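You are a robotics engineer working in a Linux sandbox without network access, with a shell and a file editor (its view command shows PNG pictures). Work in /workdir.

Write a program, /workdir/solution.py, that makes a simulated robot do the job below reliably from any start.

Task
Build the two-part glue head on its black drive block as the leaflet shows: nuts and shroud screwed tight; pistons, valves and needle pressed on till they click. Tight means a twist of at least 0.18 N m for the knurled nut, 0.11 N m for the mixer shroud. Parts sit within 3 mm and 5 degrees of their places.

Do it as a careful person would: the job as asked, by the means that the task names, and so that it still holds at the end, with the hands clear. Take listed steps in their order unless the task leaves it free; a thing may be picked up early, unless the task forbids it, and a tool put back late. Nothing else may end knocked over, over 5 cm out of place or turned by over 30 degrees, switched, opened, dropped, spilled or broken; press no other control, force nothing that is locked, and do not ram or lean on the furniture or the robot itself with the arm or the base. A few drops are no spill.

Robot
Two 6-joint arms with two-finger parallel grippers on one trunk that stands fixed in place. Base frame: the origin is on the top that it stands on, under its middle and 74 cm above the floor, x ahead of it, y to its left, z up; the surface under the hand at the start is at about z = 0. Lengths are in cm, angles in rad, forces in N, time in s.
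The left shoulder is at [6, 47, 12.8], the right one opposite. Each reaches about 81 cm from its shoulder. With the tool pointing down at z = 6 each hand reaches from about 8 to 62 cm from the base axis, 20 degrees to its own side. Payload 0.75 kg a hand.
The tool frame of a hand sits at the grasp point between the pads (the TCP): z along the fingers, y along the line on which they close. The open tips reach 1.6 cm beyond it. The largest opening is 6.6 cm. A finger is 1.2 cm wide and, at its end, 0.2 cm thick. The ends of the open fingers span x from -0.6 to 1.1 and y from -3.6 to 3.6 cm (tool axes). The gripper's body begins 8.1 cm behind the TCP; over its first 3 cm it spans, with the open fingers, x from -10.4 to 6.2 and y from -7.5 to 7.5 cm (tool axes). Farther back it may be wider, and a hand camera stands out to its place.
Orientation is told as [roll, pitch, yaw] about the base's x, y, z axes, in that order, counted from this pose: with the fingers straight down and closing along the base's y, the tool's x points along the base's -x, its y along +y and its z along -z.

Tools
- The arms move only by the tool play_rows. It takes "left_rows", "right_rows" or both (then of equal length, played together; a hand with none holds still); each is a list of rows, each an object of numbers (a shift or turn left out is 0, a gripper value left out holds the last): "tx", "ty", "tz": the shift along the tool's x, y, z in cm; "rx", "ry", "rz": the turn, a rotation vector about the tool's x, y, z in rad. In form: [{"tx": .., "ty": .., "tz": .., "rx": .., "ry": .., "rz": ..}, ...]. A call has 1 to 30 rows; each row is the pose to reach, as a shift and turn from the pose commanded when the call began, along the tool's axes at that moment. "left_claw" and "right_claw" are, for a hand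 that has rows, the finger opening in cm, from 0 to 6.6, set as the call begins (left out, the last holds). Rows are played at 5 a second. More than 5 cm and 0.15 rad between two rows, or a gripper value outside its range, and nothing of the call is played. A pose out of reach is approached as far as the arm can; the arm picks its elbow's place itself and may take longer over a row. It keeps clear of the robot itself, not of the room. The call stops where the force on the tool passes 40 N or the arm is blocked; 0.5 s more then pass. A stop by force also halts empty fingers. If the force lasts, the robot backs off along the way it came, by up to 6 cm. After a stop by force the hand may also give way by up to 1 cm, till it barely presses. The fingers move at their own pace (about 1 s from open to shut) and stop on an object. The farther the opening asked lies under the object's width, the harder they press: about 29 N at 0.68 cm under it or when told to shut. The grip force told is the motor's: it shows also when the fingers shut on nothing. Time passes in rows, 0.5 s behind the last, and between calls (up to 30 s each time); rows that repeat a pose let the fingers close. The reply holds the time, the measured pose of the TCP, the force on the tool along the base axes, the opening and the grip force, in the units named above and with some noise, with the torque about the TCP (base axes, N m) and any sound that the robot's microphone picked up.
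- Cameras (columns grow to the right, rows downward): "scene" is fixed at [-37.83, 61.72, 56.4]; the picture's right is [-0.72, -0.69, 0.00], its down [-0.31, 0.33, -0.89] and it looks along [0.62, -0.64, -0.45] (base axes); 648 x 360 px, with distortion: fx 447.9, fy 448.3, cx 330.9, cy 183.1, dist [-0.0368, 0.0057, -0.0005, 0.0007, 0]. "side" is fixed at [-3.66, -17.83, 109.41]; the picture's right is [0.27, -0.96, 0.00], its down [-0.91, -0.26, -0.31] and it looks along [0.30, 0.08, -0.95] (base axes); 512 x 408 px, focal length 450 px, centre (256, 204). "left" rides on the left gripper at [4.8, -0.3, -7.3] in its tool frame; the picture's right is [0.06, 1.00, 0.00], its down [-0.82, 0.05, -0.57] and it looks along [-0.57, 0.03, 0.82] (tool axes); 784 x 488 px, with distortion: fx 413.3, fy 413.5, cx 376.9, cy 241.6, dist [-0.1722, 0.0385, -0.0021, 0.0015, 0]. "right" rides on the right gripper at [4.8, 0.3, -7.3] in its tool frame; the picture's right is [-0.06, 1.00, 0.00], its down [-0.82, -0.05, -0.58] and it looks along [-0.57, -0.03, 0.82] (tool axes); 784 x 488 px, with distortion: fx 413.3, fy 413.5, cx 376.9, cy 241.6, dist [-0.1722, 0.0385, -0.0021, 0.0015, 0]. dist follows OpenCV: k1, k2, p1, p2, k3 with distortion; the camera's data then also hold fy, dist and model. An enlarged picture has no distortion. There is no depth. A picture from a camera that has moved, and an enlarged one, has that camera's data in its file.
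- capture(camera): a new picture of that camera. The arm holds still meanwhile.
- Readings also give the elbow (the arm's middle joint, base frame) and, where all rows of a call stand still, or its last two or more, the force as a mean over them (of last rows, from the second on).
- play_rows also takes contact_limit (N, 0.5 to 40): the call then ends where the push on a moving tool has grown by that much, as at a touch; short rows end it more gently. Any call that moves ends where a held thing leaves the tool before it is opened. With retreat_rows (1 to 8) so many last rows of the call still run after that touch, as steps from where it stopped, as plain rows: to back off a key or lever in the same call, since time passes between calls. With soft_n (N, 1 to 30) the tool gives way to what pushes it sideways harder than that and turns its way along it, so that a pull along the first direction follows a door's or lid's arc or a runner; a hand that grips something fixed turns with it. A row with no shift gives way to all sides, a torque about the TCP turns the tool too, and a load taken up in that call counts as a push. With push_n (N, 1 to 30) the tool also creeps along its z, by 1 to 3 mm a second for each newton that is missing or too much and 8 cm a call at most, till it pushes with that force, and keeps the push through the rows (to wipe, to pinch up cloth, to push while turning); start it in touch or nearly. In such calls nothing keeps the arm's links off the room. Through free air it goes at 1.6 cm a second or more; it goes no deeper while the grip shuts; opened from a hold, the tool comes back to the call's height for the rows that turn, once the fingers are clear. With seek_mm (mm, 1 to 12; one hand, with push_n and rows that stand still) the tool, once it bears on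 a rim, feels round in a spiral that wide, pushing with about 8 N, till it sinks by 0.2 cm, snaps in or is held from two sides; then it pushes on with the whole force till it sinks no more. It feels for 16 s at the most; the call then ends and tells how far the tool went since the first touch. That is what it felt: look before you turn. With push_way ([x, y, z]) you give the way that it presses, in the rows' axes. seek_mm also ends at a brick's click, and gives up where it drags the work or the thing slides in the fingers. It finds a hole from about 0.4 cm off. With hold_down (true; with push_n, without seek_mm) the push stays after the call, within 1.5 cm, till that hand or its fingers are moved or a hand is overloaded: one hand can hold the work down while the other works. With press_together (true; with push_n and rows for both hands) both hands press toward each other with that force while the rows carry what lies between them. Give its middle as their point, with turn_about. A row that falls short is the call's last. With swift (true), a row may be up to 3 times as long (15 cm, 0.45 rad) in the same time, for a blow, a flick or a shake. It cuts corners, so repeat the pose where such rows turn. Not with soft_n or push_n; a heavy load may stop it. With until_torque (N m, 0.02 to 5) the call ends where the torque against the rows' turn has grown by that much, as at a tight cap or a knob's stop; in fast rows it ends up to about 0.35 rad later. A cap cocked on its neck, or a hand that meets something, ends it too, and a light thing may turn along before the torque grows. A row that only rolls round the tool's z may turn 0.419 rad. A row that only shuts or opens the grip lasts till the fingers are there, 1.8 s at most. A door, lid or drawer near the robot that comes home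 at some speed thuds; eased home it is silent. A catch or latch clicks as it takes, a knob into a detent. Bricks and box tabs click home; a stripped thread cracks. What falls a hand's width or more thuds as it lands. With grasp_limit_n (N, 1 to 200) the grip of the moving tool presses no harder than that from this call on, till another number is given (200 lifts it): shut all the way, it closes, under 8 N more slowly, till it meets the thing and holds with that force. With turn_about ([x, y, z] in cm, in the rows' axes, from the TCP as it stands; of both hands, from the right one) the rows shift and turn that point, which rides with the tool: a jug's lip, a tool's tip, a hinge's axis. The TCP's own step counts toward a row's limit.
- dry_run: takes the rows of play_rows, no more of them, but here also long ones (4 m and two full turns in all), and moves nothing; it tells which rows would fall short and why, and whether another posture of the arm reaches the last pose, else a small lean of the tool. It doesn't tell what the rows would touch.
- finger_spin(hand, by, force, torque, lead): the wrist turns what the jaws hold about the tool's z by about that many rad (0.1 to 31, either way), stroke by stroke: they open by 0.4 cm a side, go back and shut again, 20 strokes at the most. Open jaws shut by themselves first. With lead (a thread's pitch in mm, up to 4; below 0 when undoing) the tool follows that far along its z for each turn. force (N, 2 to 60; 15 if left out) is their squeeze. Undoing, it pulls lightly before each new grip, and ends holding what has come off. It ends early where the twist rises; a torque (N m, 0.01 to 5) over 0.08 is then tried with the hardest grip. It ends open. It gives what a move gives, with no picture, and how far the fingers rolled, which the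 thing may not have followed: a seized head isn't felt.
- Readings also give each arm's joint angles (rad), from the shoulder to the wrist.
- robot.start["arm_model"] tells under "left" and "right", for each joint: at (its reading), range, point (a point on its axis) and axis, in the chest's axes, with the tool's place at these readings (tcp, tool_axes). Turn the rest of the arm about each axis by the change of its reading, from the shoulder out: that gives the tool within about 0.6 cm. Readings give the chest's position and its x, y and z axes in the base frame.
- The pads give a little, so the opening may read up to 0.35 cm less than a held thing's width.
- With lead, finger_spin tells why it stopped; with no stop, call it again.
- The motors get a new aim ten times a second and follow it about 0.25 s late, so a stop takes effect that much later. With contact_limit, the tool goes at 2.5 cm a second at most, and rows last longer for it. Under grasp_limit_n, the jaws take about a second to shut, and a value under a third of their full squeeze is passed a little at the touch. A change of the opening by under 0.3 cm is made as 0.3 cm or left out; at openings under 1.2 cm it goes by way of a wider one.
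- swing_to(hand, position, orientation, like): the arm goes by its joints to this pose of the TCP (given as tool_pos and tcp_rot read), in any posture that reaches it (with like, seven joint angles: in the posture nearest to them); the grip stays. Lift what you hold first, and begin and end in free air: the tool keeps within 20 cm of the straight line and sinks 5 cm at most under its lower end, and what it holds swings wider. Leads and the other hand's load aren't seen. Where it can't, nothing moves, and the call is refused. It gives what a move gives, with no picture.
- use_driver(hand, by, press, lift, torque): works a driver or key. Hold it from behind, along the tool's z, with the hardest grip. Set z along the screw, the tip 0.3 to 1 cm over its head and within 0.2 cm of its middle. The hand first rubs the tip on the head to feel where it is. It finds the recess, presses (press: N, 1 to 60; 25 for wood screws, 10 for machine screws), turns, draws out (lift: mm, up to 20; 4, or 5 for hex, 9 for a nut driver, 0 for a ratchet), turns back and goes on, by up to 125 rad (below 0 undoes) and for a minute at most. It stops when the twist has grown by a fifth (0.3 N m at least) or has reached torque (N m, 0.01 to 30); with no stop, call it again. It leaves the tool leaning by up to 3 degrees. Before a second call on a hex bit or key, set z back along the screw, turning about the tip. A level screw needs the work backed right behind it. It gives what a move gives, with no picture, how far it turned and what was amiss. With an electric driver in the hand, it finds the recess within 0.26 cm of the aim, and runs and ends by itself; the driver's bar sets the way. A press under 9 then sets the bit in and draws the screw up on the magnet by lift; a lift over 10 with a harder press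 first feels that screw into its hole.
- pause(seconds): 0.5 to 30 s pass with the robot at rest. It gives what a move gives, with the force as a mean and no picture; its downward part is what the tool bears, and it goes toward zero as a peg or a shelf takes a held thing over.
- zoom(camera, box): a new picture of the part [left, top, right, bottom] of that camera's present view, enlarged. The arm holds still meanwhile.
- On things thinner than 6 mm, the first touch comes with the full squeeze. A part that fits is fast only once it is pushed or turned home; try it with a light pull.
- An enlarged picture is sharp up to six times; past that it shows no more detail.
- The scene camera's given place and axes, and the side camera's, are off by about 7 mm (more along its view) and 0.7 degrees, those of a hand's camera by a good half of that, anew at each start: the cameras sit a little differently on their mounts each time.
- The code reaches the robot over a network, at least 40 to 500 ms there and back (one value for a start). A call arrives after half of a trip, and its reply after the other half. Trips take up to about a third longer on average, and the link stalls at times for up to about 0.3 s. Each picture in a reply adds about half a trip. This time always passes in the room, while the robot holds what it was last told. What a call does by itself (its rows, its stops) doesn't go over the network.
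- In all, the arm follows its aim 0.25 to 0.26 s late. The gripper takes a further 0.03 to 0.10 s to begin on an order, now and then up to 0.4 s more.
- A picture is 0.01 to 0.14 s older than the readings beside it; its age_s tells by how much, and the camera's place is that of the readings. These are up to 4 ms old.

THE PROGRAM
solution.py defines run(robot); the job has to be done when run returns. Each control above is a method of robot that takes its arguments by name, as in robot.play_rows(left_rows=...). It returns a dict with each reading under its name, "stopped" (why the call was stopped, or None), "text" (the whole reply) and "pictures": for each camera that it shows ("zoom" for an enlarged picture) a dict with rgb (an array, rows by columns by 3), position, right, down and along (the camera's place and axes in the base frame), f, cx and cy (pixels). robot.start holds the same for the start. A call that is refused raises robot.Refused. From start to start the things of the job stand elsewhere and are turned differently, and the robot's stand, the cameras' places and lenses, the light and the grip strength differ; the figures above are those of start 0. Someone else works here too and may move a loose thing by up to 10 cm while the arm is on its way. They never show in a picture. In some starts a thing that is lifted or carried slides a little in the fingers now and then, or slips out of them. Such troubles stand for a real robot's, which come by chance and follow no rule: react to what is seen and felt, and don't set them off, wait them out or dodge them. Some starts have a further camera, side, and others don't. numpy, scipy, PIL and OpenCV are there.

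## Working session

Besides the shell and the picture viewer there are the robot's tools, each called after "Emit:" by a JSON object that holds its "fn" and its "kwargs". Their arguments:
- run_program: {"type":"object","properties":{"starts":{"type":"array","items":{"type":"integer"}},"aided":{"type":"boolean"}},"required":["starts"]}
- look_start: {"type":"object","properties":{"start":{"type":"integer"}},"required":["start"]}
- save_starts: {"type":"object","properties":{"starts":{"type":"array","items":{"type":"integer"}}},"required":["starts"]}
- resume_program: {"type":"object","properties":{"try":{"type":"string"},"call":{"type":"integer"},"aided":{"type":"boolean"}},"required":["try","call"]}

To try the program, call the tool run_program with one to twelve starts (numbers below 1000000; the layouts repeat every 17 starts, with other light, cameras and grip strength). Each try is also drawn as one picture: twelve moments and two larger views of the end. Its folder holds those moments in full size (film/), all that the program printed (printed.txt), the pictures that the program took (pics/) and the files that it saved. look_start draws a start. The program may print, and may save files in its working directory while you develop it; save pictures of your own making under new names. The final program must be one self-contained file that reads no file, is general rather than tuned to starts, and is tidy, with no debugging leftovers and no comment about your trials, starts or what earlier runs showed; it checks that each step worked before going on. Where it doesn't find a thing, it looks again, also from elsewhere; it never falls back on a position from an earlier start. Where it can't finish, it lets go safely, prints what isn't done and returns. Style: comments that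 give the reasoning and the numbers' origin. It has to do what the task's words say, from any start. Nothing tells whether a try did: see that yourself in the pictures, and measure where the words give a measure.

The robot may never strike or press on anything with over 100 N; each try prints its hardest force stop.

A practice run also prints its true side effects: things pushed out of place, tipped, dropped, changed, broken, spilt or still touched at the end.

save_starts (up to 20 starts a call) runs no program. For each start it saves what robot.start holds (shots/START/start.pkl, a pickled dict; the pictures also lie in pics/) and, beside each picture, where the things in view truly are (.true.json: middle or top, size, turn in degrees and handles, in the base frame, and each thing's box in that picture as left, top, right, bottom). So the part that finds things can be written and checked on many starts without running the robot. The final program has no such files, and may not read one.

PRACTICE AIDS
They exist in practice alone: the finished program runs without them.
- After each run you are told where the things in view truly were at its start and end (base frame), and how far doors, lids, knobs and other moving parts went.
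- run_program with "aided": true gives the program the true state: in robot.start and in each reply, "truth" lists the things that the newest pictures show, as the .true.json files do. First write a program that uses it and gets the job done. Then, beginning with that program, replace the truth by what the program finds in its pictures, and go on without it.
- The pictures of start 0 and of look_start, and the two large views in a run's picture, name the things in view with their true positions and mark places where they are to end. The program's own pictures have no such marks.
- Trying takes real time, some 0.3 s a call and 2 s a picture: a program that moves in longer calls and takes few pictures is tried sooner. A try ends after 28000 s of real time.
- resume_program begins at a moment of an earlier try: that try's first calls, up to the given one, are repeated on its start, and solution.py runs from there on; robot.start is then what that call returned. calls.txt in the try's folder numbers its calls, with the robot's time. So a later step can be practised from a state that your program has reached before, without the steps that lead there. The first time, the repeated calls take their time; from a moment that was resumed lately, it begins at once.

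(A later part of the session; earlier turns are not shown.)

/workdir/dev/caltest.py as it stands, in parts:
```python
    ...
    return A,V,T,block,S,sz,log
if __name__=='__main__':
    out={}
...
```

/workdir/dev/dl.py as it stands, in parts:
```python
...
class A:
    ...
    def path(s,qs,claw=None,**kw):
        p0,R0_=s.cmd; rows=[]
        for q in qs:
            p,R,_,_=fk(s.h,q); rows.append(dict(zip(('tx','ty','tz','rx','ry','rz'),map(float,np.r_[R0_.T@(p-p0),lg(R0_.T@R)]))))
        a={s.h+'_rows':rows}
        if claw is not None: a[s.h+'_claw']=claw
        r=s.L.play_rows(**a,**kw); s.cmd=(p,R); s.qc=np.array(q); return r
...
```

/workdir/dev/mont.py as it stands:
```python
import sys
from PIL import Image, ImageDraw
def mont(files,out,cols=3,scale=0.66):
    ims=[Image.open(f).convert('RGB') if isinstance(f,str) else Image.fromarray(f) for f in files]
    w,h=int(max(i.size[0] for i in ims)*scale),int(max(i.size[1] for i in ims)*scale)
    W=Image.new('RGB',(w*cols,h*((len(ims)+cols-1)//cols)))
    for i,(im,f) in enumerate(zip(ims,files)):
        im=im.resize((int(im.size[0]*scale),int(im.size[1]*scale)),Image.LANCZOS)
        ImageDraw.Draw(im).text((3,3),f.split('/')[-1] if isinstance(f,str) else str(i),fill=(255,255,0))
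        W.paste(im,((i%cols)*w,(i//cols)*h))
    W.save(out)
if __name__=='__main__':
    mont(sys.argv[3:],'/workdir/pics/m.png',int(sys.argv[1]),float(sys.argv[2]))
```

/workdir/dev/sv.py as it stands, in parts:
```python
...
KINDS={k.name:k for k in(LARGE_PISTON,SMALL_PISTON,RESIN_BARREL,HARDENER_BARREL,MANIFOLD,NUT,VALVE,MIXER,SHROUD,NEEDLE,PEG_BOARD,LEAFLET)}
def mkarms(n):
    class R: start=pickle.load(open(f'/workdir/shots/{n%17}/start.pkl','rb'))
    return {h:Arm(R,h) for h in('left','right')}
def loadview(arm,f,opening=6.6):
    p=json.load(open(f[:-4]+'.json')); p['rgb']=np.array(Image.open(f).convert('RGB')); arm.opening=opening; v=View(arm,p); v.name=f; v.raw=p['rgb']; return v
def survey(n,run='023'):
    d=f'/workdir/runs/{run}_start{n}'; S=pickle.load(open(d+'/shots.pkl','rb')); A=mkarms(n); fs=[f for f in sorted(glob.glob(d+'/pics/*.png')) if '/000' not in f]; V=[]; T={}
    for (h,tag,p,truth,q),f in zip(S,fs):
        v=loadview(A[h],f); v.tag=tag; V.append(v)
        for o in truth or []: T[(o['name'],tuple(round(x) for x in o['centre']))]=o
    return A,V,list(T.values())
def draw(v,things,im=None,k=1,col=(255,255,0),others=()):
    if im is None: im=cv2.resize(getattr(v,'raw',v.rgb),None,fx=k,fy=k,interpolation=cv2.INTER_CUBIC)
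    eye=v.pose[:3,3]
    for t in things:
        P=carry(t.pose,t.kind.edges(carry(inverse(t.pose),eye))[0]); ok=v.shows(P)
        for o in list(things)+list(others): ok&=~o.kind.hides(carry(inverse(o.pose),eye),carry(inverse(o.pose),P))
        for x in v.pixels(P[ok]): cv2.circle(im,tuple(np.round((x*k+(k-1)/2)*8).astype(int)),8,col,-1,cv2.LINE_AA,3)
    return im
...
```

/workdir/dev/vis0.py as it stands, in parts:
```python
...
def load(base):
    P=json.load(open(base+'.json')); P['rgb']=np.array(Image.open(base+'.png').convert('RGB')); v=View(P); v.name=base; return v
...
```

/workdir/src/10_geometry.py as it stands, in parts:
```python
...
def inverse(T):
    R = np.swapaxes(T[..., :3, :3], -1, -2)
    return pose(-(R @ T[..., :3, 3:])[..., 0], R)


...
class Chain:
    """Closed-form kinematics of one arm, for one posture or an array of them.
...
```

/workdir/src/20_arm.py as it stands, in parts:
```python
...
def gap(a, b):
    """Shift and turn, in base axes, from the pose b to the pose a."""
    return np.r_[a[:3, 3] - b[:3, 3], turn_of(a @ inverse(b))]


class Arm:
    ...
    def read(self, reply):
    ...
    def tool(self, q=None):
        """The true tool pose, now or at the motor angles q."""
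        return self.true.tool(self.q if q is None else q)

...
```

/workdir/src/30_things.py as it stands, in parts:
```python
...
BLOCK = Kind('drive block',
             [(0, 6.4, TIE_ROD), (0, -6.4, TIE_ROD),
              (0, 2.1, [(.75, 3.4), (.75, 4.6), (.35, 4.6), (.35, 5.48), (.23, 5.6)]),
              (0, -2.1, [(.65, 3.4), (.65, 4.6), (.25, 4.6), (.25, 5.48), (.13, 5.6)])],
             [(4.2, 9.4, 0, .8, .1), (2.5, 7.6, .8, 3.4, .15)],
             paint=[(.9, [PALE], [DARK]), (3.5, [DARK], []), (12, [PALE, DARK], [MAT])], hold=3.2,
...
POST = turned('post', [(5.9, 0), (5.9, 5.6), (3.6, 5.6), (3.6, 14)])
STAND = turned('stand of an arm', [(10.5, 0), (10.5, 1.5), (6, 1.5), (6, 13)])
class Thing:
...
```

Emit:
{"fn": "run_program", "kwargs": {"starts": [1,3], "aided": true}}

```text
start 1: the program ran to its end; ended at 1004 s after 587 calls; force stops 0; side effects: none; picture: runs/024_start1/film.png
truly, at the start (base frame, cm): resin barrel middle [24.3, 27.1, 2.5], turned 97.0 degrees; hardener barrel middle [27.6, -9.9, 2.5], turned -47.0 degrees; manifold middle [36.1, 24.6, 3.0], turned -119.0 degrees; mixer tube middle [16.4, 0.7, 3.4], turned 49.0 degrees; large piston middle [37.3, 3.2, 0.9], turned 49.0 degrees; small piston middle [21.5, -24.3, 0.9], turned -148.0 degrees; knurled nut middle [13.5, 18.4, 1.1], turned 78.0 degrees; check valve middle [37.5, -28.0, 0.7], turned -54.0 degrees; knurled nut middle [13.3, -29.0, 1.1], turned -14.0 degrees; check valve middle [9.0, 2.0, 0.7], turned 77.0 degrees; mixer shroud middle [21.8, -13.3, 1.4], turned 55.0 degrees; dosing needle middle [39.3, 9.0, 0.6], turned -179.0 degrees; push fitting middle [57.1, -45.4, 1.8], turned -92.0 degrees; push fitting middle [57.1, -40.3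, 1.8], turned -89.0 degrees; leaflet middle [54.3, 7.5, 13.3], turned -94.0 degrees; push fitting middle [57.1, -35.3, 1.8], turned -94.0 degrees
truly, at the end (base frame, cm): resin barrel middle [24.5, 9.1, 5.9], turned 88.0 degrees; hardener barrel middle [24.5, 4.9, 5.9], turned -36.0 degrees; manifold middle [24.5, 7.0, 10.9], turned -90.0 degrees; mixer tube middle [16.4, 0.7, 3.4], turned 49.0 degrees; large piston middle [24.5, 9.1, 5.5], turned 39.0 degrees; small piston middle [24.5, 4.9, 5.5], turned -139.0 degrees; knurled nut middle [24.5, 13.4, 11.5], turned -3.0 degrees; check valve middle [37.5, -28.0, 0.7], turned -54.0 degrees; knurled nut middle [24.5, 0.6, 11.5], turned -96.0 degrees; check valve middle [23.0, 29.9, 0.7], turned 157.0 degrees; mixer shroud middle [21.8, -13.3, 1.4], turned 55.0 degrees; dosing needle middle [39.3, 9.0, 0.6], turned -179.0 degrees; push fitting middle [57.1, -40.3, 1.8], turned -89.0 degrees; push fitting middle [57.1, -45.4, 1.8], turned -92.0 degrees; push fitting middle [57.1, -35.3, 1.8], turned -94.0 degrees; peg board middle [35.0, -14.5, 0.9], turned -90.0 degrees
Stopped: check valve: it has turned too far in the fingers.
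Not done: check valve, check valve, mixer tube, mixer shroud, dosing needle
done 7 calls 587 cpu 50 346:it did not go home|350:it has turned too far in the|354:it has turned too far in the|366:it has turned too far in the|389:it did not go home|393:it has turned too far in the|397:it has turned too far in the|408:it has turned too far in the|433:it did not go home|437:it has turned too far in the|441:it has turned too far in the|452:it has turned too far in the|477:it did not go home|481:it has

start 3: the program ran to its end; ended at 397 s after 256 calls; force stops 0; side effects: none; picture: runs/024_start3/film.png
truly, at the start (base frame, cm): resin barrel middle [34.5, 8.3, 2.5], turned -90.0 degrees; hardener barrel middle [9.1, -6.3, 2.5], turned -2.0 degrees; manifold middle [26.3, 30.4, 3.0], turned -21.0 degrees; mixer tube middle [20.8, -3.0, 4.2], turned 64.0 degrees; large piston middle [37.2, -5.6, 0.9], turned -147.0 degrees; small piston middle [22.2, -23.8, 0.9], turned 168.0 degrees; knurled nut middle [11.1, 13.7, 1.1], turned -24.0 degrees; check valve middle [42.3, -22.6, 0.7], turned 30.0 degrees; knurled nut middle [32.2, -42.9, 1.1], turned 84.0 degrees; check valve middle [30.8, -12.9, 0.7], turned 94.0 degrees; mixer shroud middle [33.6, -36.8, 1.4], turned 176.0 degrees; dosing needle middle [41.7, -4.1, 0.6], turned 78.0 degrees; peg board middle [35.0, -24.5, 0.9], turned -90.0 degrees; leaflet middle [56.1, 6.8, 13.3], turned -85.0 degrees; parts box middle [61.7, 38.3, 2.3], turned -87.0 degrees
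truly, at the end (base frame, cm): resin barrel middle [24.5, -0.9, 5.9], turned -39.0 degrees; hardener barrel middle [24.5, -5.1, 5.9], turned 132.0 degrees; manifold middle [24.5, -3.0, 10.9], turned -90.0 degrees; mixer tube middle [22.9, -31.7, 3.4], turned 104.0 degrees; large piston middle [24.5, -0.9, 5.5], turned -133.0 degrees; small piston middle [24.5, -5.1, 5.5], turned -179.0 degrees; knurled nut middle [24.5, 3.4, 12.0], turned 25.0 degrees; check valve middle [42.3, -22.6, 0.7], turned 30.0 degrees; knurled nut middle [32.2, -42.9, 1.1], turned 84.0 degrees; check valve middle [30.8, -12.9, 0.7], turned 94.0 degrees; mixer shroud middle [33.6, -36.8, 1.4], turned 176.0 degrees; dosing needle middle [41.7, -4.1, 0.6], turned 78.0 degrees; peg board middle [35.0, -24.5, 0.9], turned -90.0 degrees; push fitting middle [57.1, -45.3, 1.8], turned -94.0 degrees; push fitting middle [57.1, -50.3, 1.8], turned -89.0 degrees; parts box middle [61.7, 38.3, 2.3], turned -87.0 degrees
Stopped: it did not get tight.
Not done: knurled nut, knurled nut, check valve, check valve, mixer tube, mixer shroud, dosing needle
done 5 calls 256 cpu 38 131:it is not where it was
```

```bash
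cd /workdir && grep -v "^[0-9]* cal\|^[0-9]* find" runs/024_start1/log.txt | sed -n '1,135p' | cut -c1-150
```

```text
2 first q 0.77 a 237
29 first q 0.69 a 187
53 recal 23 [1.28 2.12 6.13]
83 recal 194 [0.44 1.2  5.61]
83 surveyed at 147.1 block [25.09  6.95] cpu 36
83 PLAN large piston [37.79  3.08  0.81] left lean 0  cost 1.6 (0.7 0.5) seat
86   before q 0.68 a 77 [-0.03 -0.04 -0.01] [-0. -0.  0.] err [-0.1  -0.04 -0.1 ] tilt 0/0 
90   gripped 2.58 [ 0.04  0.   -0.05] F [-1.3  3.2  2.1]
93   in hand q 0.70 a 78 [0.08 0.05 0.04] [-0.2 -0.6 -0. ] err [ 0.02 -0.02 -0.15] tilt 1/0 
93   anchor q 0.58 a 184 [-0.03  0.05  0.03] [ 0.1 -0.   0.1]  
97     entry [-0.   -0.01  1.15] [0.5 0. ] F [-5.  9. -1.] 2.58 
98     down [-0.08  0.02  0.45] [-0.1  0. ] F [ 1. -2.  3.] 2.58 
99     press 8 [-0.07  0.03  0.09] [-0.3 -0. ] F [ 2. -6.  8.] 2.58 
100    ! heard: snap
100     press 12 [-0.04  0.01  0.01] [-0.4 -0.2] F [ 0.  1. 15.] 2.58 CLICK
103 DONE large piston 193.2
103 PLAN small piston [ 21.88 -24.19   0.81] right lean 0  cost 2.0 (0.7 0.8) seat
106   before q 0.70 a 62 [ 0.01 -0.04 -0.  ] [ 0. -0.  0.] err [-0.01  0.09 -0.09] tilt 0/0 
111   gripped 1.8 [-0.07  0.05 -0.07] F [1.9 2.7 2.8]
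114   in hand q 0.63 a 79 [-0.01  0.04  0.02] [ 0.3 -0.9  0. ] err [ 0.04 -0.01 -0.2 ] tilt 1/0 
114   anchor q 0.55 a 182 [-0.01 -0.01  0.05] [ 0.1  0.  -0. ]  
120     entry [ 0.01 -0.11  1.19] [-0.7  0.2] F [ -7. -19.  -3.] 1.8 
121     down [0.03 0.03 0.68] [0.4 0. ] F [ 0. -1. -3.] 1.8 
122     press 8 [ 0.03 -0.07  0.13] [-0.2 -0.1] F [-2. -6.  5.] 1.8 
123    ! heard: snap
123     press 12 [ 0.05 -0.04 -0.  ] [ 0.1 -0.2] F [ 5. 10. 20.] 1.8 CLICK
126 DONE small piston 227.2
126 PLAN resin barrel [24.99 26.98  2.47] left lean 0  cost 0.9 (0.2 0.7) seat
129   before q 0.65 a 86 [ 0.01 -0.05 -0.09] [-0.1 -0.  -0. ] err [-0.01 -0.13 -0.12] tilt 0/0 
136   gripped 3.49 [ 0.07  0.02 -0.17] F [ 1.7 -1.4  7.2]
139   in hand q 0.68 a 91 [-0.04  0.08  0.02] [0.2 0.2 0. ] err [ 0.06 -0.02 -0.13] tilt 0/0 
139   anchor q 0.64 a 130 [-0.04  0.06 -0.01] [ 0.1 -0.   0.1]  
144     entry [ 0.02 -0.03  3.05] [ 0.3 -0. ] F [-1.  2. -0.] 3.49 
145     down [ 0.   -0.2   2.71] [-0.4  0.2] F [ 0. -2.  6.] 3.49 
146     shove [-0.07  0.06  2.23] [0.2 0.5] F [-1.  2.  4.] 3.49 
147     down [-0.02 -0.08  0.3 ] [-0.3  0.2] F [0. 1. 3.] 3.49 
148     press 7 [-0.07  0.02  0.02] [-0.1  0.2] F [ 3. -3.  4.] 3.49 
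151 DONE resin barrel 263.1
151 PLAN hardener barrel [28.06 -9.91  2.47] right lean 0  cost 1.2 (0.2 1.0) seat
154   before q 0.67 a 88 [ 0.03 -0.03 -0.07] [ 0.1 -0.  -0. ] err [ 0.01  0.03 -0.1 ] tilt 0/0 
158   gripped 2.62 [-0.06  0.04  0.09] F [-1.5 -2.5  3.7]
161   in hand q 0.63 a 94 [-0.04  0.03  0.04] [ 0.2 -0.   0. ] err [ 0.07  0.09 -0.22] tilt 0/1 
161   anchor q 0.60 a 141 [-0.    0.05  0.  ] [0.  0.  0.1]  
167     entry [ 0.08 -0.04  3.12] [-0.1 -0.2] F [ 1.  3. -4.] 2.62 
168     down [0.01 0.07 2.59] [0.1 0.1] F [ 7. 20.  3.] 2.62 
169     down [0.05 0.06 0.28] [ 0.4 -0.2] F [2. 4. 4.] 2.62 
170     press 7 [ 0.08  0.   -0.13] [-0.  -0.1] F [ 2.  4. 10.] 2.62 
173 DONE hardener barrel 294.7
173 PLAN manifold [36.75 24.42  2.92] left lean 0  cost 1.1 (0.6 0.5) seat
176   before q 0.54 a 193 [ 0.01 -0.02 -0.06] [ 0.1 -0.  -0.1] err [-0.04 -0.08 -0.14] tilt 0/0 
183   gripped 3.96 [-0.02  0.1  -0.19] F [-2.   0.6  3.2]
186   in hand q 0.54 a 230 [-0.03 -0.06  0.06] [ 0.1  0.1 -0. ] err [ 0.01 -0.04 -0.11] tilt 0/0 
186   anchor q 0.00 a 0 [0. 0. 0.] [0. 0. 0.]  
192     entry [ 0.15 -0.02  3.08] [0.2 0.3] F [ 1. -2.  1.] 3.96 
193     down [ 0.07 -0.04  2.68] [-0.1 -0.3] F [  6. -14.  -2.] 3.96 
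194     down [-0.06 -0.04  0.39] [-0.5 -0.2] F [ 1. -1.  0.] 3.96 
195     shove [-0.08 -0.02  0.06] [-0.1 -0. ] F [ 0. -3.  1.] 3.96 
198 DONE manifold 332.3
198 PLAN knurled nut [14.23 18.42  1.03] left lean 0  cost 1.1 (0.6 0.5) seat
200   before q 0.72 a 43 [ 0.05 -0.04 -0.04] [-0. -0. -0.] err [ 0.12 -0.05 -0.11] tilt 0/0 
205   gripped 2.47 [ 0.09 -0.06 -0.02] F [ 0.3 -1.5  4. ]
208   in hand q 0.72 a 48 [ 0.12 -0.05 -0.03] [ 0.2  1.1 -0. ] err [-0.03 -0.05 -0.02] tilt 1/0 
208   anchor q 0.61 a 114 [ 0.04  0.1  -0.15] [ 0.  -0.1 -0.2]  
212     entry [0.01 0.   1.23] [-0.3 -0.2] F [ 4. -8. -0.] 2.47 
213     down [-0.05 -0.02  0.67] [0.1 0.1] F [0. 0. 3.] 2.47 
218   to screw q 0.64 a 43 [-0.   -0.02  0.01] [-0.1  0.3 -0. ] err [ 0.01 -0.02 -0.06] tilt 0/0 
224     stroke 5.49 tw 0.02 [ 0.02 -0.1  -0.27] 2.47
226     stroke 10.97 tw 0.07 [-0.09  0.02 -0.36] 2.53
228     stroke 16.45 tw 0.00 [-0.12  0.03 -0.43] 2.48
230     stroke 21.93 tw 0.01 [-0.01 -0.07 -0.45] 2.47
232     stroke 27.41 tw 0.05 [ 0.05 -0.09 -0.51] 2.47
234     stroke 32.89 tw 0.08 [ 0.01 -0.06 -0.52] 2.47
236     stroke 38.37 tw 0.05 [-0.   -0.07 -0.53] 2.47
238     stroke 39.11 tw -0.00 [ 0.02  0.1  -0.53] 2.5
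243     twist 0.03 tw 0.18 [ 0.11  0.04 -0.2 ] 2.46
244     twist 0.03 tw 0.28 [ 0.11  0.03 -0.2 ] 2.46
245     twist 0.03 tw 0.26 [ 0.11  0.02 -0.21] 2.46
246     twist 0.03 tw 0.33 [ 0.11  0.02 -0.21] 2.46
249 DONE knurled nut 458.3
249 PLAN knurled nut [ 13.66 -28.92   1.03] right lean 0  cost 1.1 (0.5 0.5) seat
252   before q 0.73 a 43 [ 0.04  0.02 -0.05] [ 0. -0. -0.] err [ 0.04  0.08 -0.12] tilt 0/0 
256   gripped 2.47 [ 0.01 -0.07 -0.03] F [0.8 2.2 3.3]
259   in hand q 0.73 a 49 [-0.03 -0.06 -0.02] [ 0.1  0.7 -0. ] err [ 0.07  0.05 -0.08] tilt 1/0 
259   anchor q 0.60 a 109 [-0.06  0.06 -0.1 ] [-0.   0.3 -0. ]  
262     entry [-0.02 -0.01  1.45] [-2.1  1.1] F [ -6. -14.  -4.] 2.47 
263     down [ 0.09 -0.01  0.56] [-0.  -0.1] F [ 8. 18.  2.] 2.47 
269   to screw q 0.74 a 43 [-0.05 -0.02 -0.03] [-0.2  0.6 -0. ] err [-0.03 -0.02 -0.1 ] tilt 1/0 
274     stroke 5.50 tw -0.02 [-0.05  0.04 -0.11] 2.47
276     stroke 10.98 tw 0.05 [ 0.01 -0.01 -0.14] 2.47
278     stroke 16.46 tw 0.02 [-0.05  0.06  0.12] 2.54
280     stroke 21.95 tw 0.06 [-0.09  0.1   0.18] 2.48
282     stroke 27.43 tw 0.02 [-0.06  0.07  0.23] 2.53
284     stroke 32.92 tw 0.03 [-0.08  0.08  0.21] 2.48
286     stroke 38.40 tw 0.06 [-0.09  0.06  0.21] 2.52
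288     stroke 39.56 tw -0.14 [0.1  0.11 0.29] 2.5
293     twist -0.02 tw 0.24 [0.15 0.08 0.56] 2.47
294     twist -0.02 tw 0.21 [0.15 0.07 0.55] 2.47
295     twist -0.02 tw 0.29 [0.15 0.06 0.55] 2.47
296     twist -0.02 tw 0.36 [0.14 0.05 0.56] 2.47
299 DONE knurled nut 592.1
299 PLAN check valve [9.67 2.1  0.66] left lean -140  cost 19.1 (3.5 2.0) ('lay', array([22.8 , 28.79]))
302   before q 0.83 a 53 [-0.09 -0.08  0.16] [-0.   0.6  3.2] err [0.06 0.16 0.12] tilt 89/88 
309   gripped 1.36 [-0.04 -0.01  0.05] F [ 0.6 -0.9  2.9]
313   in hand q 0.70 a 73 [ 0.01 -0.03 -0.02] [ 0.  -0.2  0. ] err [-0.09 -0.29  0.01] tilt 87/87 
319 PLAN check valve [23.5  30.    0.73] left lean 35  cost 6.0 (2.1 2.9) seat
322   before q 0.71 a 73 [ 0.37  0.44 -0.06] [ 0.  -1.   1.8] err [ 0.07 -0.02 -0.03] tilt 87/88 
328   gripped 1.38 [-0.07 -0.01 -0.02] F [ 1.2 -0.5  2.5]
332   in hand q 0.73 a 43 [-0.01 -0.04  0.15] [-0.1  0.  -0. ] err [-0.04  0.09  0.01] tilt 0/1 
332   anchor q 0.56 a 138 [0.01 0.04 0.1 ] [-0.1  0.1  0. ] err [-0.04  0.05 -0.18] tilt 0/0 
338     entry [0.04 0.08 1.7 ] [0.1 0.2] F [ 0. -0.  4.] 1.37 
339     down [ 0.   -0.15  1.5 ] [-0.5 -0.3] F [-0.  2.  9.] 1.37 
340     shove [-0.07  0.23  1.07] [0.5 0.3] F [ 0. -2.  6.] 1.37 
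341     press 8 [-0.06  0.22  0.96] [0.4 0.2] F [ 3. -2. 14.] 1.37 
342     press 12 [-0.05  0.22  0.91] [0.2 0.1] F [ 3. -2. 18.] 1.37 
343     press 16 [-0.02  0.27  0.83] [0.4 0.1] F [ 4. -6. 21.] 1.37 
344     press 20 [-0.04  0.37  0.58] [0.7 0.4] F [ 1. -3. 20.] 1.38 
345     press 24 [-0.04  0.42  0.39] [0.7 0.4] F [ 6. -6. 30.] 1.37 
346     press 28 [-0.02  0.43  0.36] [0.7 0.2] F [ 8. -6. 38.] 1.38 
346 TROUBLE Trouble('it did not go home')
350   in hand q 0.68 a 48 [ 0.39  0.   -0.31] [0.1 5.2 0.1] err [ 0.01  0.04 -0.07] tilt 5/6 
350   anchor q 0.55 a 143 [0.01 0.02 0.12] [-0.1  0.1  0. ] err [-0.04  0.03 -0.2 ] tilt 0/0 
350 TROUBLE Trouble('it has turned too far in the fingers')
354   in hand q 0.70 a 48 [ 0.   -0.   -0.05] [ 0.2 -1.8  0.1] err [-0.01  0.13 -0.01] tilt 2/1 
354   anchor q 0.57 a 132 [-0.    0.02  0.1 ] [-0.1  0.   0.1] err [-0.02  0.04 -0.17] tilt 0/0 
354 TROUBLE Trouble('it has turned too far in the fingers')
359   in hand q 0.71 a 47 [ 0.03 -0.   -0.08] [ 0.1 -1.4  0.1] err [0.11 0.04 0.05] tilt 88/84 
366 TROUBLE Trouble('it has turned too far in the fingers')
366 PLAN check valve [23.31 30.54  0.67] left lean 35  cost 6.4 (2.5 2.9) seat
368   before q 0.78 a 72 [-0.05 -0.13  0.02] [-0.   1.4  0.2] err [ 0.06 -0.02 -0.01] tilt 88/88 
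372   gripped 1.38 [0.02 0.04 0.09] F [-1.7  0.7  3.4]
376   in hand q 0.70 a 43 [0.01 0.01 0.07] [ 0.7 -0.   0.5] err [-0.07  0.02 -0.05] tilt 1/2 
376   anchor q 0.52 a 140 [0.03 0.   0.11] [-0.1  0.   0.1] err [-0.04  0.02 -0.19] tilt 0/0 
381     entry [ 0.02 -0.01  1.64] [ 0.2 -0.3] F [ 2. -2.  3.] 1.38 
382     down [-0.03 -0.05  1.46] [-0.3 -0.2] F [-1.  2.  9.] 1.37 
383     shove [-0.03  0.29  1.07] [0.6 0.5] F [ 3. -3.  8.] 1.37 
```

```bash
cd /workdir && grep -v "^[0-9]* cal" runs/024_start3/log.txt | awk '$1>=110' | grep -v "entry\|down" | cut -c1-150
```

```text
113   gripped 1.8 [-0.06  0.    0.11] F [1.4 2.2 5.2]
116   in hand q 0.65 a 73 [ 0.    0.06 -0.02] [ 0.2 -1.1  0. ] err [-0.09 -0.01 -0.11] tilt 1/0 
116   anchor q 0.49 a 194 [ 0.1   0.04 -0.02] [ 0.1 -0.1 -0.1]  
124     press 8 [-0.02 -0.05  0.13] [ 0.  -0.1] F [0. 3. 4.] 1.8 
125    ! heard: snap
125     press 12 [-0.02 -0.02 -0.  ] [ 0.1 -0.1] F [ 2.  6. 18.] 1.8 CLICK
128 DONE small piston 207.1
128 PLAN resin barrel [34.54  8.53  2.47] left lean 0  cost 0.9 (0.2 0.7) seat
131   before q 0.02 a 87 [-0.01 -0.01 -0.01] [-0. -0. -0.] err [ 1.3   6.62 -0.04] tilt 0/0 
131 TROUBLE Lost('it is not where it was')
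131 find resin barrel 
133 find resin barrel [32.68 -0.95] z1.0 c0.77 q0.65 s1.04; [32.68 -0.96] z-1.0 c0.77 q0.62 s1.01
133 PLAN resin barrel [32.68 -0.95  2.46] right lean 0  cost 0.9 (0.2 0.7) seat
136   before q 0.57 a 87 [-0.02 -0.02 -0.07] [ 0.  -0.1  0. ] err [-0.02  0.03 -0.11] tilt 0/0 
140   gripped 3.44 [ 0.05 -0.02  0.13] F [-3.4 -4.6  3.4]
143   in hand q 0.59 a 90 [ 0.04 -0.02  0.04] [-0.2  0.2  0. ] err [-0.08  0.07 -0.18] tilt 1/1 
143   anchor q 0.55 a 124 [-0.01 -0.09 -0.17] [ 0.1 -0.  -0.1]  
151     shove [-0.04  0.09  0.2 ] [ 0.1 -0.2] F [-1. -3.  2.] 3.42 
152     press 7 [-0.06  0.08  0.12] [ 0.  -0.1] F [-1. -0.  4.] 3.42 
155 DONE resin barrel 250.0
155 PLAN hardener barrel [ 9.35 -6.43  2.47] right lean 24  cost 1.7 (0.6 0.8) seat
157   before q 0.65 a 63 [ 0.02  0.01 -0.02] [ 0.  0. -0.] err [ 0.03 -0.   -0.05] tilt 0/0 
163   gripped 2.66 [-0.05 -0.07 -0.17] F [1.4 3.1 2.3]
166   in hand q 0.56 a 64 [ 0.05 -0.03  0.02] [-1.8  0.7 -0.8] err [-0.12 -0.   -0.1 ] tilt 2/0 
166   anchor q 0.57 a 282 [ 0.05  0.05 -0.  ] [0.1 0.  0. ]  
175     press 7 [-0.08  0.04 -0.08] [-0. -0.] F [-2. -5.  9.] 2.65 
178 DONE hardener barrel 284.6
178 PLAN manifold [25.98 30.45  2.92] left lean 0  cost 1.2 (0.6 0.6) seat
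181   before q 0.57 a 191 [ 0.07 -0.01 -0.04] [0.1 0.1 0. ] err [-0.01 -0.07 -0.11] tilt 0/0 
186   gripped 3.96 [ 0.05  0.03 -0.03] F [ 0.5 -1.1  3. ]
189   in hand q 0.55 a 228 [-0.07  0.05  0.02] [-0.1  0.1 -0. ] err [ 0.01 -0.01 -0.13] tilt 1/1 
189   anchor q 0.00 a 0 [0. 0. 0.] [0. 0. 0.]  
198     press 7 [-0.01 -0.1  -0.03] [-0.2  0. ] F [-1.  7. -1.] 3.96 
201 DONE manifold 316.9
201 PLAN knurled nut [11.08 13.58  1.03] left lean 24  cost 1.8 (0.7 0.7) seat
203   before q 0.88 a 34 [-0.01 -0.03 -0.02] [ 0.  0. -0.] err [-0.01 -0.06 -0.09] tilt 0/0 
208   gripped 2.48 [ 0.02 -0.05 -0.04] F [ 0.3 -0.4  3.3]
211   in hand q 0.80 a 37 [-0.1  -0.03 -0.01] [-0.2 -3.8 -0.1] err [ 0.06 -0.02 -0.11] tilt 4/1 
211   anchor q 0.76 a 132 [-0.03  0.14 -0.04] [ 0.3  0.1 -0.1]  
223   to screw q 0.58 a 42 [-0.05  0.04 -0.02] [0.7 0.5 0. ] err [-0.04  0.03 -0.09] tilt 1/0 
230     stroke 5.49 tw -0.01 [-0.07 -0.01 -0.47] 2.47
232     stroke 6.78 tw -0.04 [ 0.56  0.03 -0.58] 2.47
237     twist 0.03 tw 0.07 [ 0.57  0.01 -0.22] 2.44
238     twist 0.03 tw -0.00 [ 0.58 -0.01 -0.21] 2.44
239     twist 0.03 tw 0.11 [ 0.61 -0.06 -0.22] 2.44
240     twist 0.03 tw 0.07 [ 0.61 -0.1  -0.22] 2.44
241     twist 0.03 tw 0.13 [ 0.61 -0.13 -0.23] 2.44
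242     twist 0.03 tw 0.12 [ 0.61 -0.17 -0.24] 2.44
243     twist 0.03 tw 0.07 [ 0.6  -0.2  -0.22] 2.44
244     twist 0.03 tw 0.07 [ 0.6  -0.22 -0.21] 2.44
245     twist 0.03 tw 0.11 [ 0.59 -0.26 -0.23] 2.44
246     twist 0.03 tw 0.10 [ 0.59 -0.28 -0.22] 2.44
247     twist 0.03 tw 0.10 [ 0.56 -0.31 -0.22] 2.44
248     twist 0.03 tw 0.05 [ 0.55 -0.34 -0.23] 2.44
249     twist 0.03 tw 0.07 [ 0.54 -0.38 -0.22] 2.44
250     twist 0.03 tw 0.09 [ 0.52 -0.4  -0.22] 2.44
253    ! stopped in row 9 (left hand): the held thing left the tool; the commanded pose is now the measured one
253     stroke 7.98 tw -0.03 [-1.53 -1.28  0.16] 0.0
```

```bash
cd /workdir && ls runs/024_start1/pics | grep png | tr '\n' ' ' | cut -c1-900; ls pics; grep -c . runs/024_start1/calls.txt; grep -n capture runs/024_start1/calls.txt | sed -n '42,50p' | cut -c1-80
```

```text
000_left.png 000_right.png 000_scene.png 000_side.png 002_left.png 005_left.png 007_left.png 010_left.png 012_left.png 015_left.png 017_left.png 019_left.png 022_left.png 024_left.png 027_left.png 029_left.png 032_left.png 036_right.png 038_right.png 040_right.png 043_right.png 045_right.png 048_right.png 050_right.png 053_right.png 055_right.png 057_right.png 060_right.png 062_right.png 065_right.png 069_left.png 073_right.png 077_left.png 081_right.png 085_left.png 089_right.png 093_left.png 096_left.png 099_right.png 102_right.png 105_right.png 109_left.png 117_left.png 132_right.png 141_right.png 157_left.png 168_left.png 185_right.png 193_right.png 209_left.png 220_left.png 235_left.png 244_left.png 254_left.png 293_right.png 300_right.png 311_left.png 347_left.png 359_left.png 368_left.png 379_left.png 397_left.png 401_left.png 407_left.png 416_left.png 424_left.png 442_left.png 44
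leaf.png
m.png
sides0.png
sides1.png
sides2.png
587
129:129 234.9 s capture
139:139 248.3 s capture
154:154 270.2 s capture
161:161 279.4 s capture
176:176 303.9 s capture
186:186 317.1 s capture
200:200 336.6 s capture
208:208 347.3 s capture
218:218 361.3 s capture
```

```bash
cd /workdir/dev && cat > ev.py <<'E'
"""offline access to a run's events and pictures"""
from sv import *
import os
KINDS.update({k.name:k for k in(BLOCK,POST,STAND)})
class Run:
    def __init__(s,name):
        s.d=glob.glob(f'/workdir/runs/{name}')[0]; s.E,s.calls=pickle.load(open(s.d+'/events.pkl','rb'))
        fs=sorted((f for f in glob.glob(s.d+'/pics/*.png') if not os.path.basename(f).startswith('000')),key=lambda f:int(os.path.basename(f).split('_')[0]))
        s.files=dict(zip([i+1 for i,c in enumerate(s.calls) if c[0] in('capture','zoom')],fs))
    def event(s,n,what=None): return [e for e in s.E if e[1]['n']==n and (what is None or e[0]==what)][-1]
    def view(s,n,cal=None):
        st=s.event(n)[1]; c=st if cal is None else [e[1] for e in s.E if e[1]['side']==st['side'] and e[1]['n']>=cal][0]
        a=mkarms(0)[st['side']]; a.true=Chain(a.side); a.true.offsets,a.true.upper,a.true.fore,a.true.shoulder=c['true']; a.mount=c['mount']
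        v=loadview(a,s.files[n],st['opening']); v.things=[Thing(KINDS[k],p) for k,p in st['things']]; v.truth=st['truth']; return v
    def show(s,n,k=1,what=None,box=None,key='pose'):
        v=s.view(n); T=[Thing(KINDS[e[2]['kind']],e[2][key]) for e in s.E if e[1]['n']==n and e[0]!='picture' and (what is None or e[0]==what)]
        im=draw(v,T,k=k); cv2.putText(im,str(n),(5,20),0,.7,(255,0,255),2)
        return im if box is None else im[int(box[1]*k):int(box[3]*k),int(box[0]*k):int(box[2]*k)]
if __name__=='__main__':
    r=Run(sys.argv[1]); mont([r.show(int(n)) for n in sys.argv[4:]],'/tmp/a.png',int(sys.argv[2]),float(sys.argv[3]))
E
python3 - <<'E'
from ev import *
r=Run('024_start1')
ims=[r.show(176,2,'x',(200,50,600,450)),r.show(332,2,None,(200,50,600,450)),r.show(350,2,'x',(200,50,600,450)),r.show(322,2,'x',(200,0,600,400))]
mont(ims,'/tmp/a.png',2,.9)
d=np.array([e[2] for e in r.E if e[0]=='picture']); np.set_printoptions(precision=4); print(np.median(d,0),np.abs(d).max(0))
E
```

```text
[ 0.0598 -0.0079 -0.0034  0.0006  0.0001  0.0017] [0.1489 0.0836 0.1992 0.0051 0.0086 0.0069]
```

View /tmp/a.png

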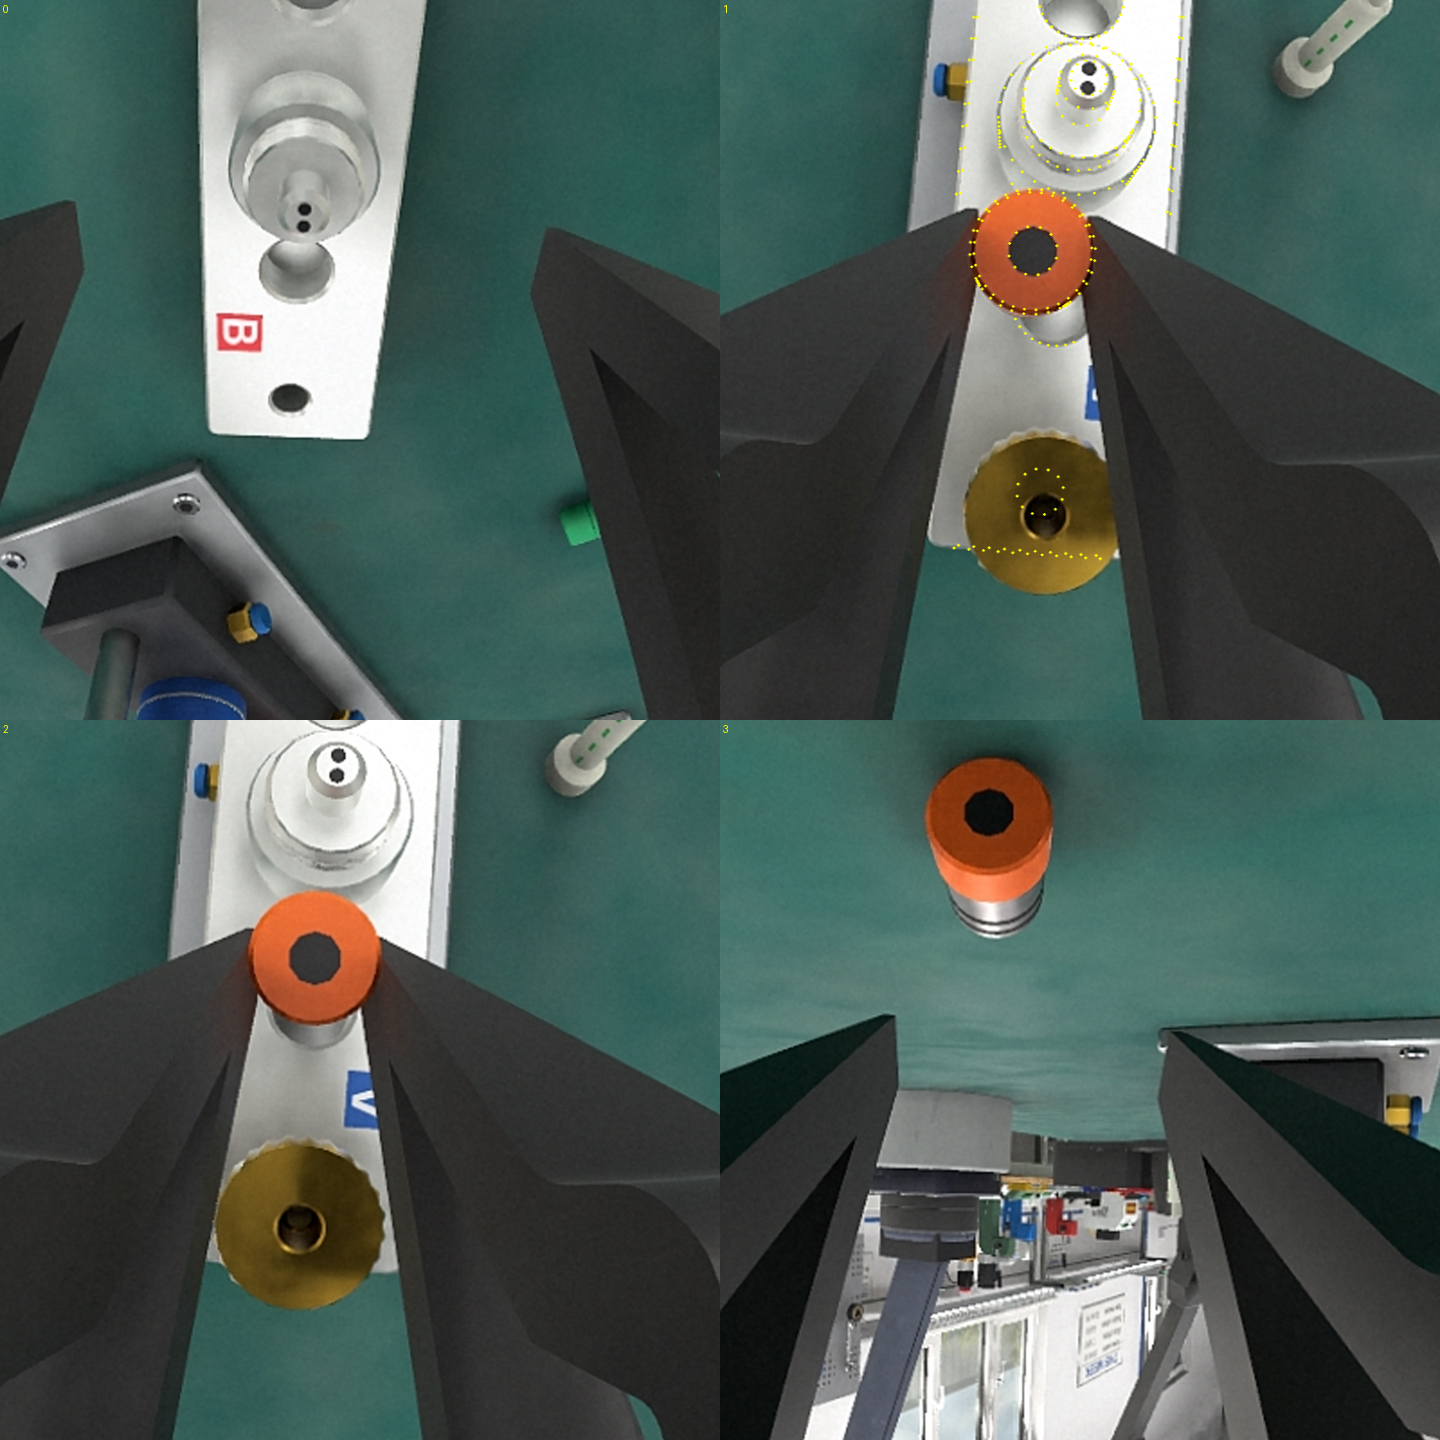

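View /workdir/pics/leaf.png

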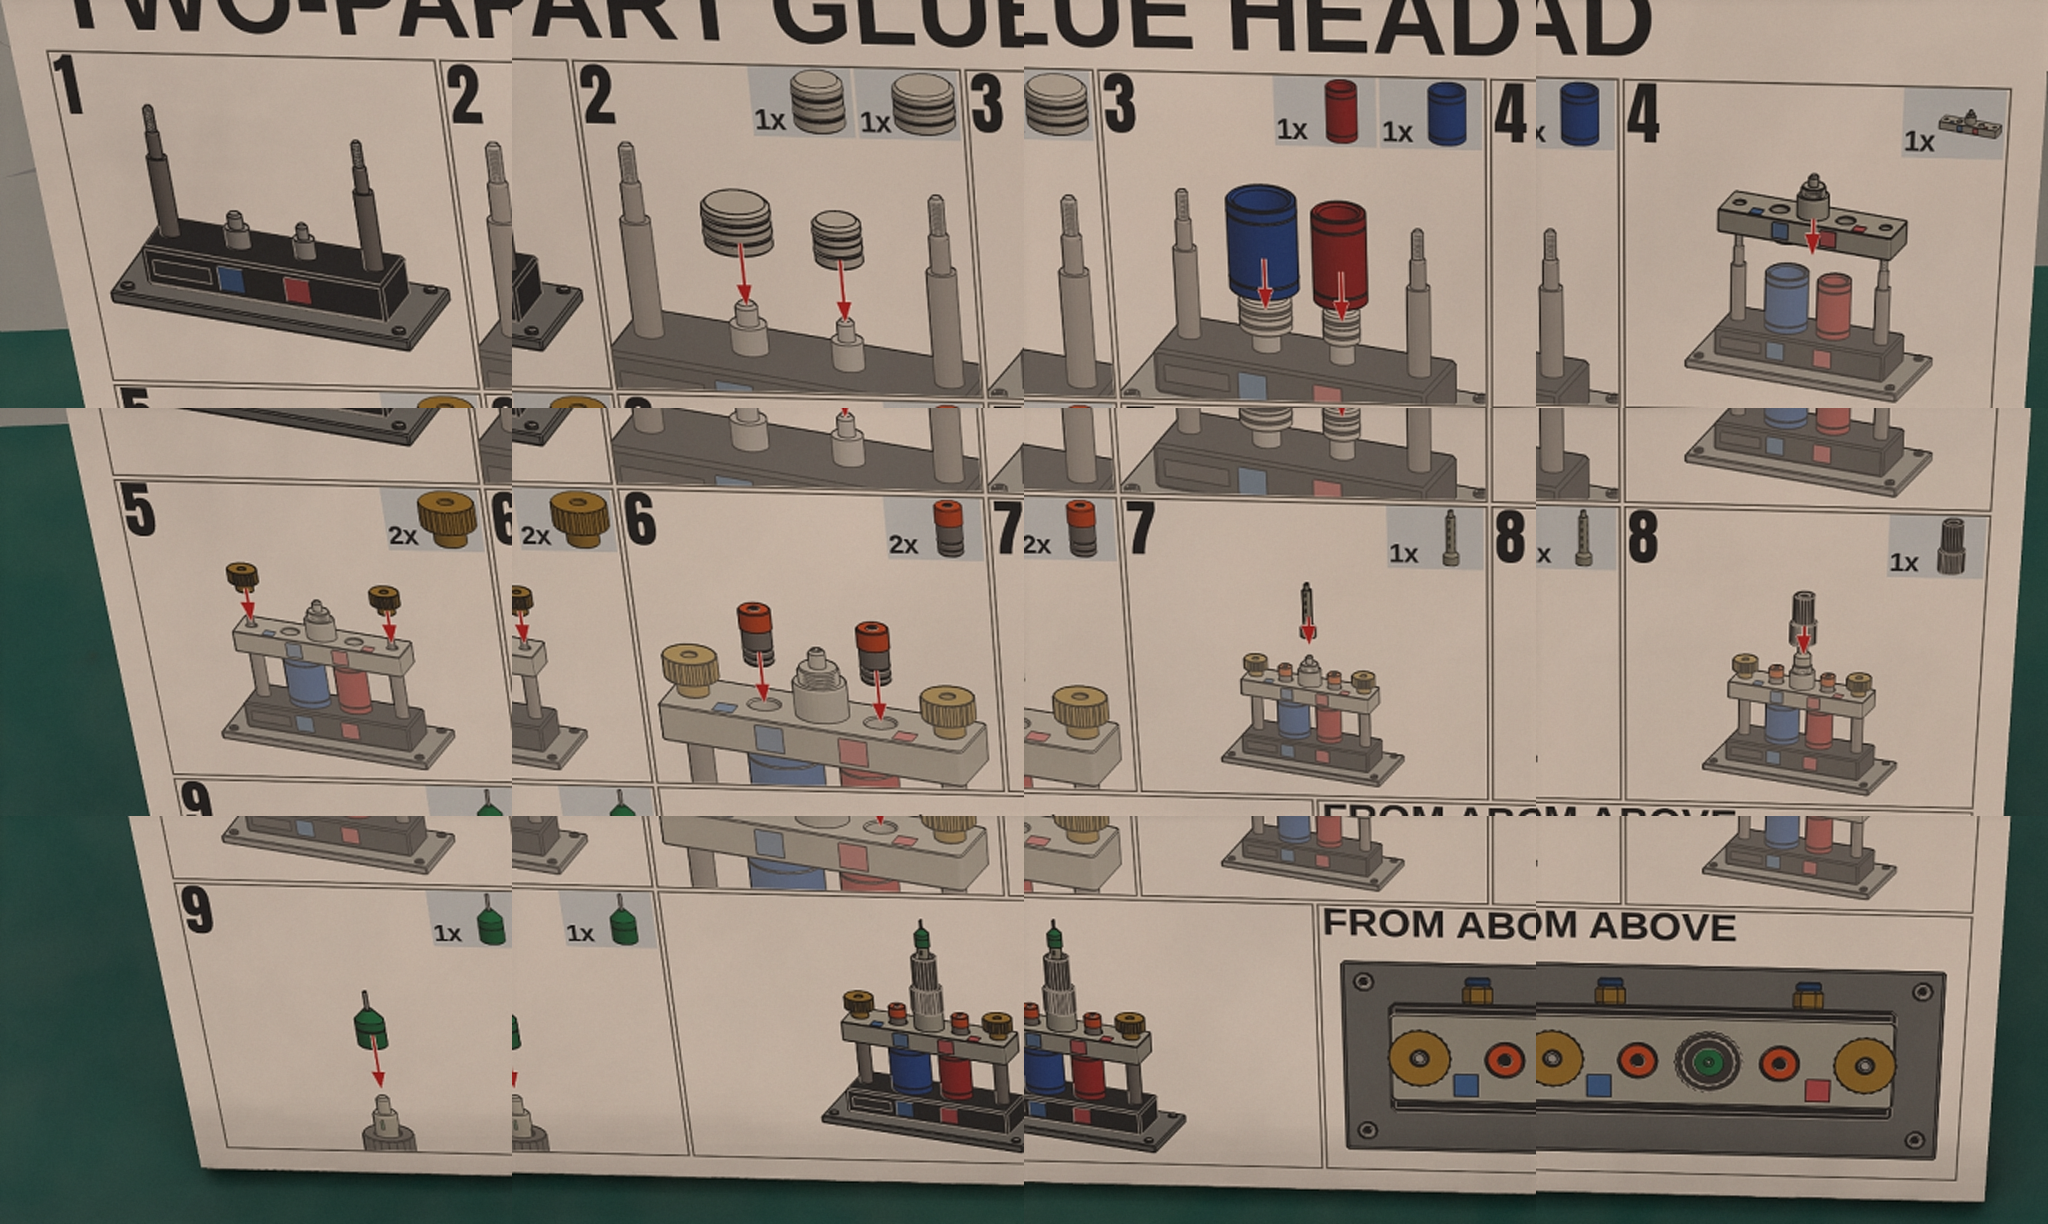

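```bash
cd /workdir/dev && python3 - <<'E'
from ev import *
np.set_printoptions(precision=4)
for h in 'left','right':
    D=[]
    for name in '024_start1','024_start3':
        r=Run(name); a=mkarms(0)[h]
        for e in r.E:
            if e[0]=='picture' and e[1]['side']==h:
                n=e[1]['n']; name,k,rep=r.calls[n-2]; a.read(dict(rep,text='')); C=a.chain.tool(e[1]['q'])@a.told_mount; M=inverse(a.chain.tool(a.q))@C; D.append(gap(M,a.told_mount))
    print(h,np.median(D,0),np.std(D,0))
np.set_printoptions(precision=2)
r=Run('024_start3'); v=r.view(223); a=v.arm
for i in range(223,238):
    name,k,rep=r.calls[i]; a.read(dict(rep,text='')); T=a.tool(); print(i+1,T[:3,3],T[:3,2],a.q,a.force,a.torque,a.opening,len(k['left_rows']))
E
```

```text
left [ 0.0209  0.0132  0.0013  0.0002 -0.0009 -0.0014] [0.0553 0.0737 0.038  0.0017 0.0016 0.0018]
right [ 0.0215  0.0034  0.0215  0.0002 -0.0015  0.0001] [0.034  0.0399 0.0401 0.0022 0.0021 0.0015]
224 [24.59  3.57 13.91] [-0. -0. -1.] [ 1.2   0.41  1.29 -0.05  1.41  2.75] [ 1.  -2.4  4.4] [ 0.23 -0.02 -0.02] 3.46 2
225 [24.49  3.51 13.34] [-0.    0.01 -1.  ] [ 1.2   0.43  1.29 -0.06  1.41  2.75] [-1.   2.8  2.6] [-0.09  0.07  0.02] 3.46 2
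226 [24.47  3.46 13.28] [-0.    0.01 -1.  ] [ 1.2   0.43  1.29 -0.06  1.41  2.75] [ 1.4 -1.2  5.5] [ 0.25 -0.01 -0.01] 3.46 2
227 [24.47  3.44 13.11] [-0.  0. -1.] [ 1.2   0.43  1.29 -0.06  1.4   2.75] [ 0.3 -2.7  4.4] [ 0.22 -0.01  0.  ] 3.46 2
228 [24.49  3.45 12.93] [-0.  0. -1.] [ 1.2   0.43  1.3  -0.06  1.4   2.75] [ 1.2 -3.3  3.5] [0.24 0.04 0.  ] 3.46 2
229 [24.58  3.6  12.71] [-0.    0.01 -1.  ] [ 1.2   0.43  1.31 -0.06  1.39  2.75] [ 2.2 -6.   3.2] [ 0.28 -0.03  0.01] 3.46 2
230 [24.51  3.5  12.63] [-0.01  0.01 -1.  ] [ 1.2   0.43  1.3  -0.05  1.39 -2.74] [ 2.5 -9.6  5.6] [ 0.01 -0.1  -0.01] 2.47 19
231 [24.67  3.65 12.51] [-0.01  0.01 -1.  ] [ 1.19  0.43  1.31 -0.05  1.39  2.74] [ 0.9 -0.3 -0.2] [-0.1  -0.02 -0.03] 3.47 17
232 [25.14  3.54 12.52] [-0. -0. -1.] [ 1.19  0.43  1.3  -0.06  1.38  1.44] [-1.3  5.1  1. ] [-0.33 -0.09 -0.04] 2.47 19
233 [25.14  3.54 12.52] [-0.  0. -1.] [ 1.19  0.43  1.3  -0.06  1.38  1.45] [-0.6  3.1 -7.5] [-0.23 -0.07 -0.05] 2.47 2
234 [25.17  3.48 12.66] [ 0. -0. -1.] [ 1.19  0.43  1.3  -0.06  1.38  1.49] [ 1.6 -4.7 -3.7] [ 0.2  -0.05 -0.05] 3.47 4
235 [25.13  3.53 12.87] [ 0. -0. -1.] [ 1.19  0.43  1.3  -0.06  1.39  1.41] [ 0.8 -1.3 -4.4] [-0.08  0.04  0.03] 3.47 1
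236 [25.15  3.55 12.89] [-0. -0. -1.] [ 1.19  0.43  1.3  -0.06  1.39  1.4 ] [-0.9  0.4 -1.2] [ 0.05 -0.09 -0.01] 2.44 4
237 [25.15  3.52 12.88] [ 0.   -0.01 -1.  ] [ 1.19  0.43  1.3  -0.06  1.38  1.35] [  5.3 -14.1   2. ] [0.5  0.09 0.07] 2.44 1
238 [25.16  3.5  12.89] [ 0.   -0.01 -1.  ] [ 1.19  0.43  1.3  -0.06  1.38  1.28] [ 2.1 -5.7  0.6] [ 0.43 -0.09  0.  ] 2.44 1
```

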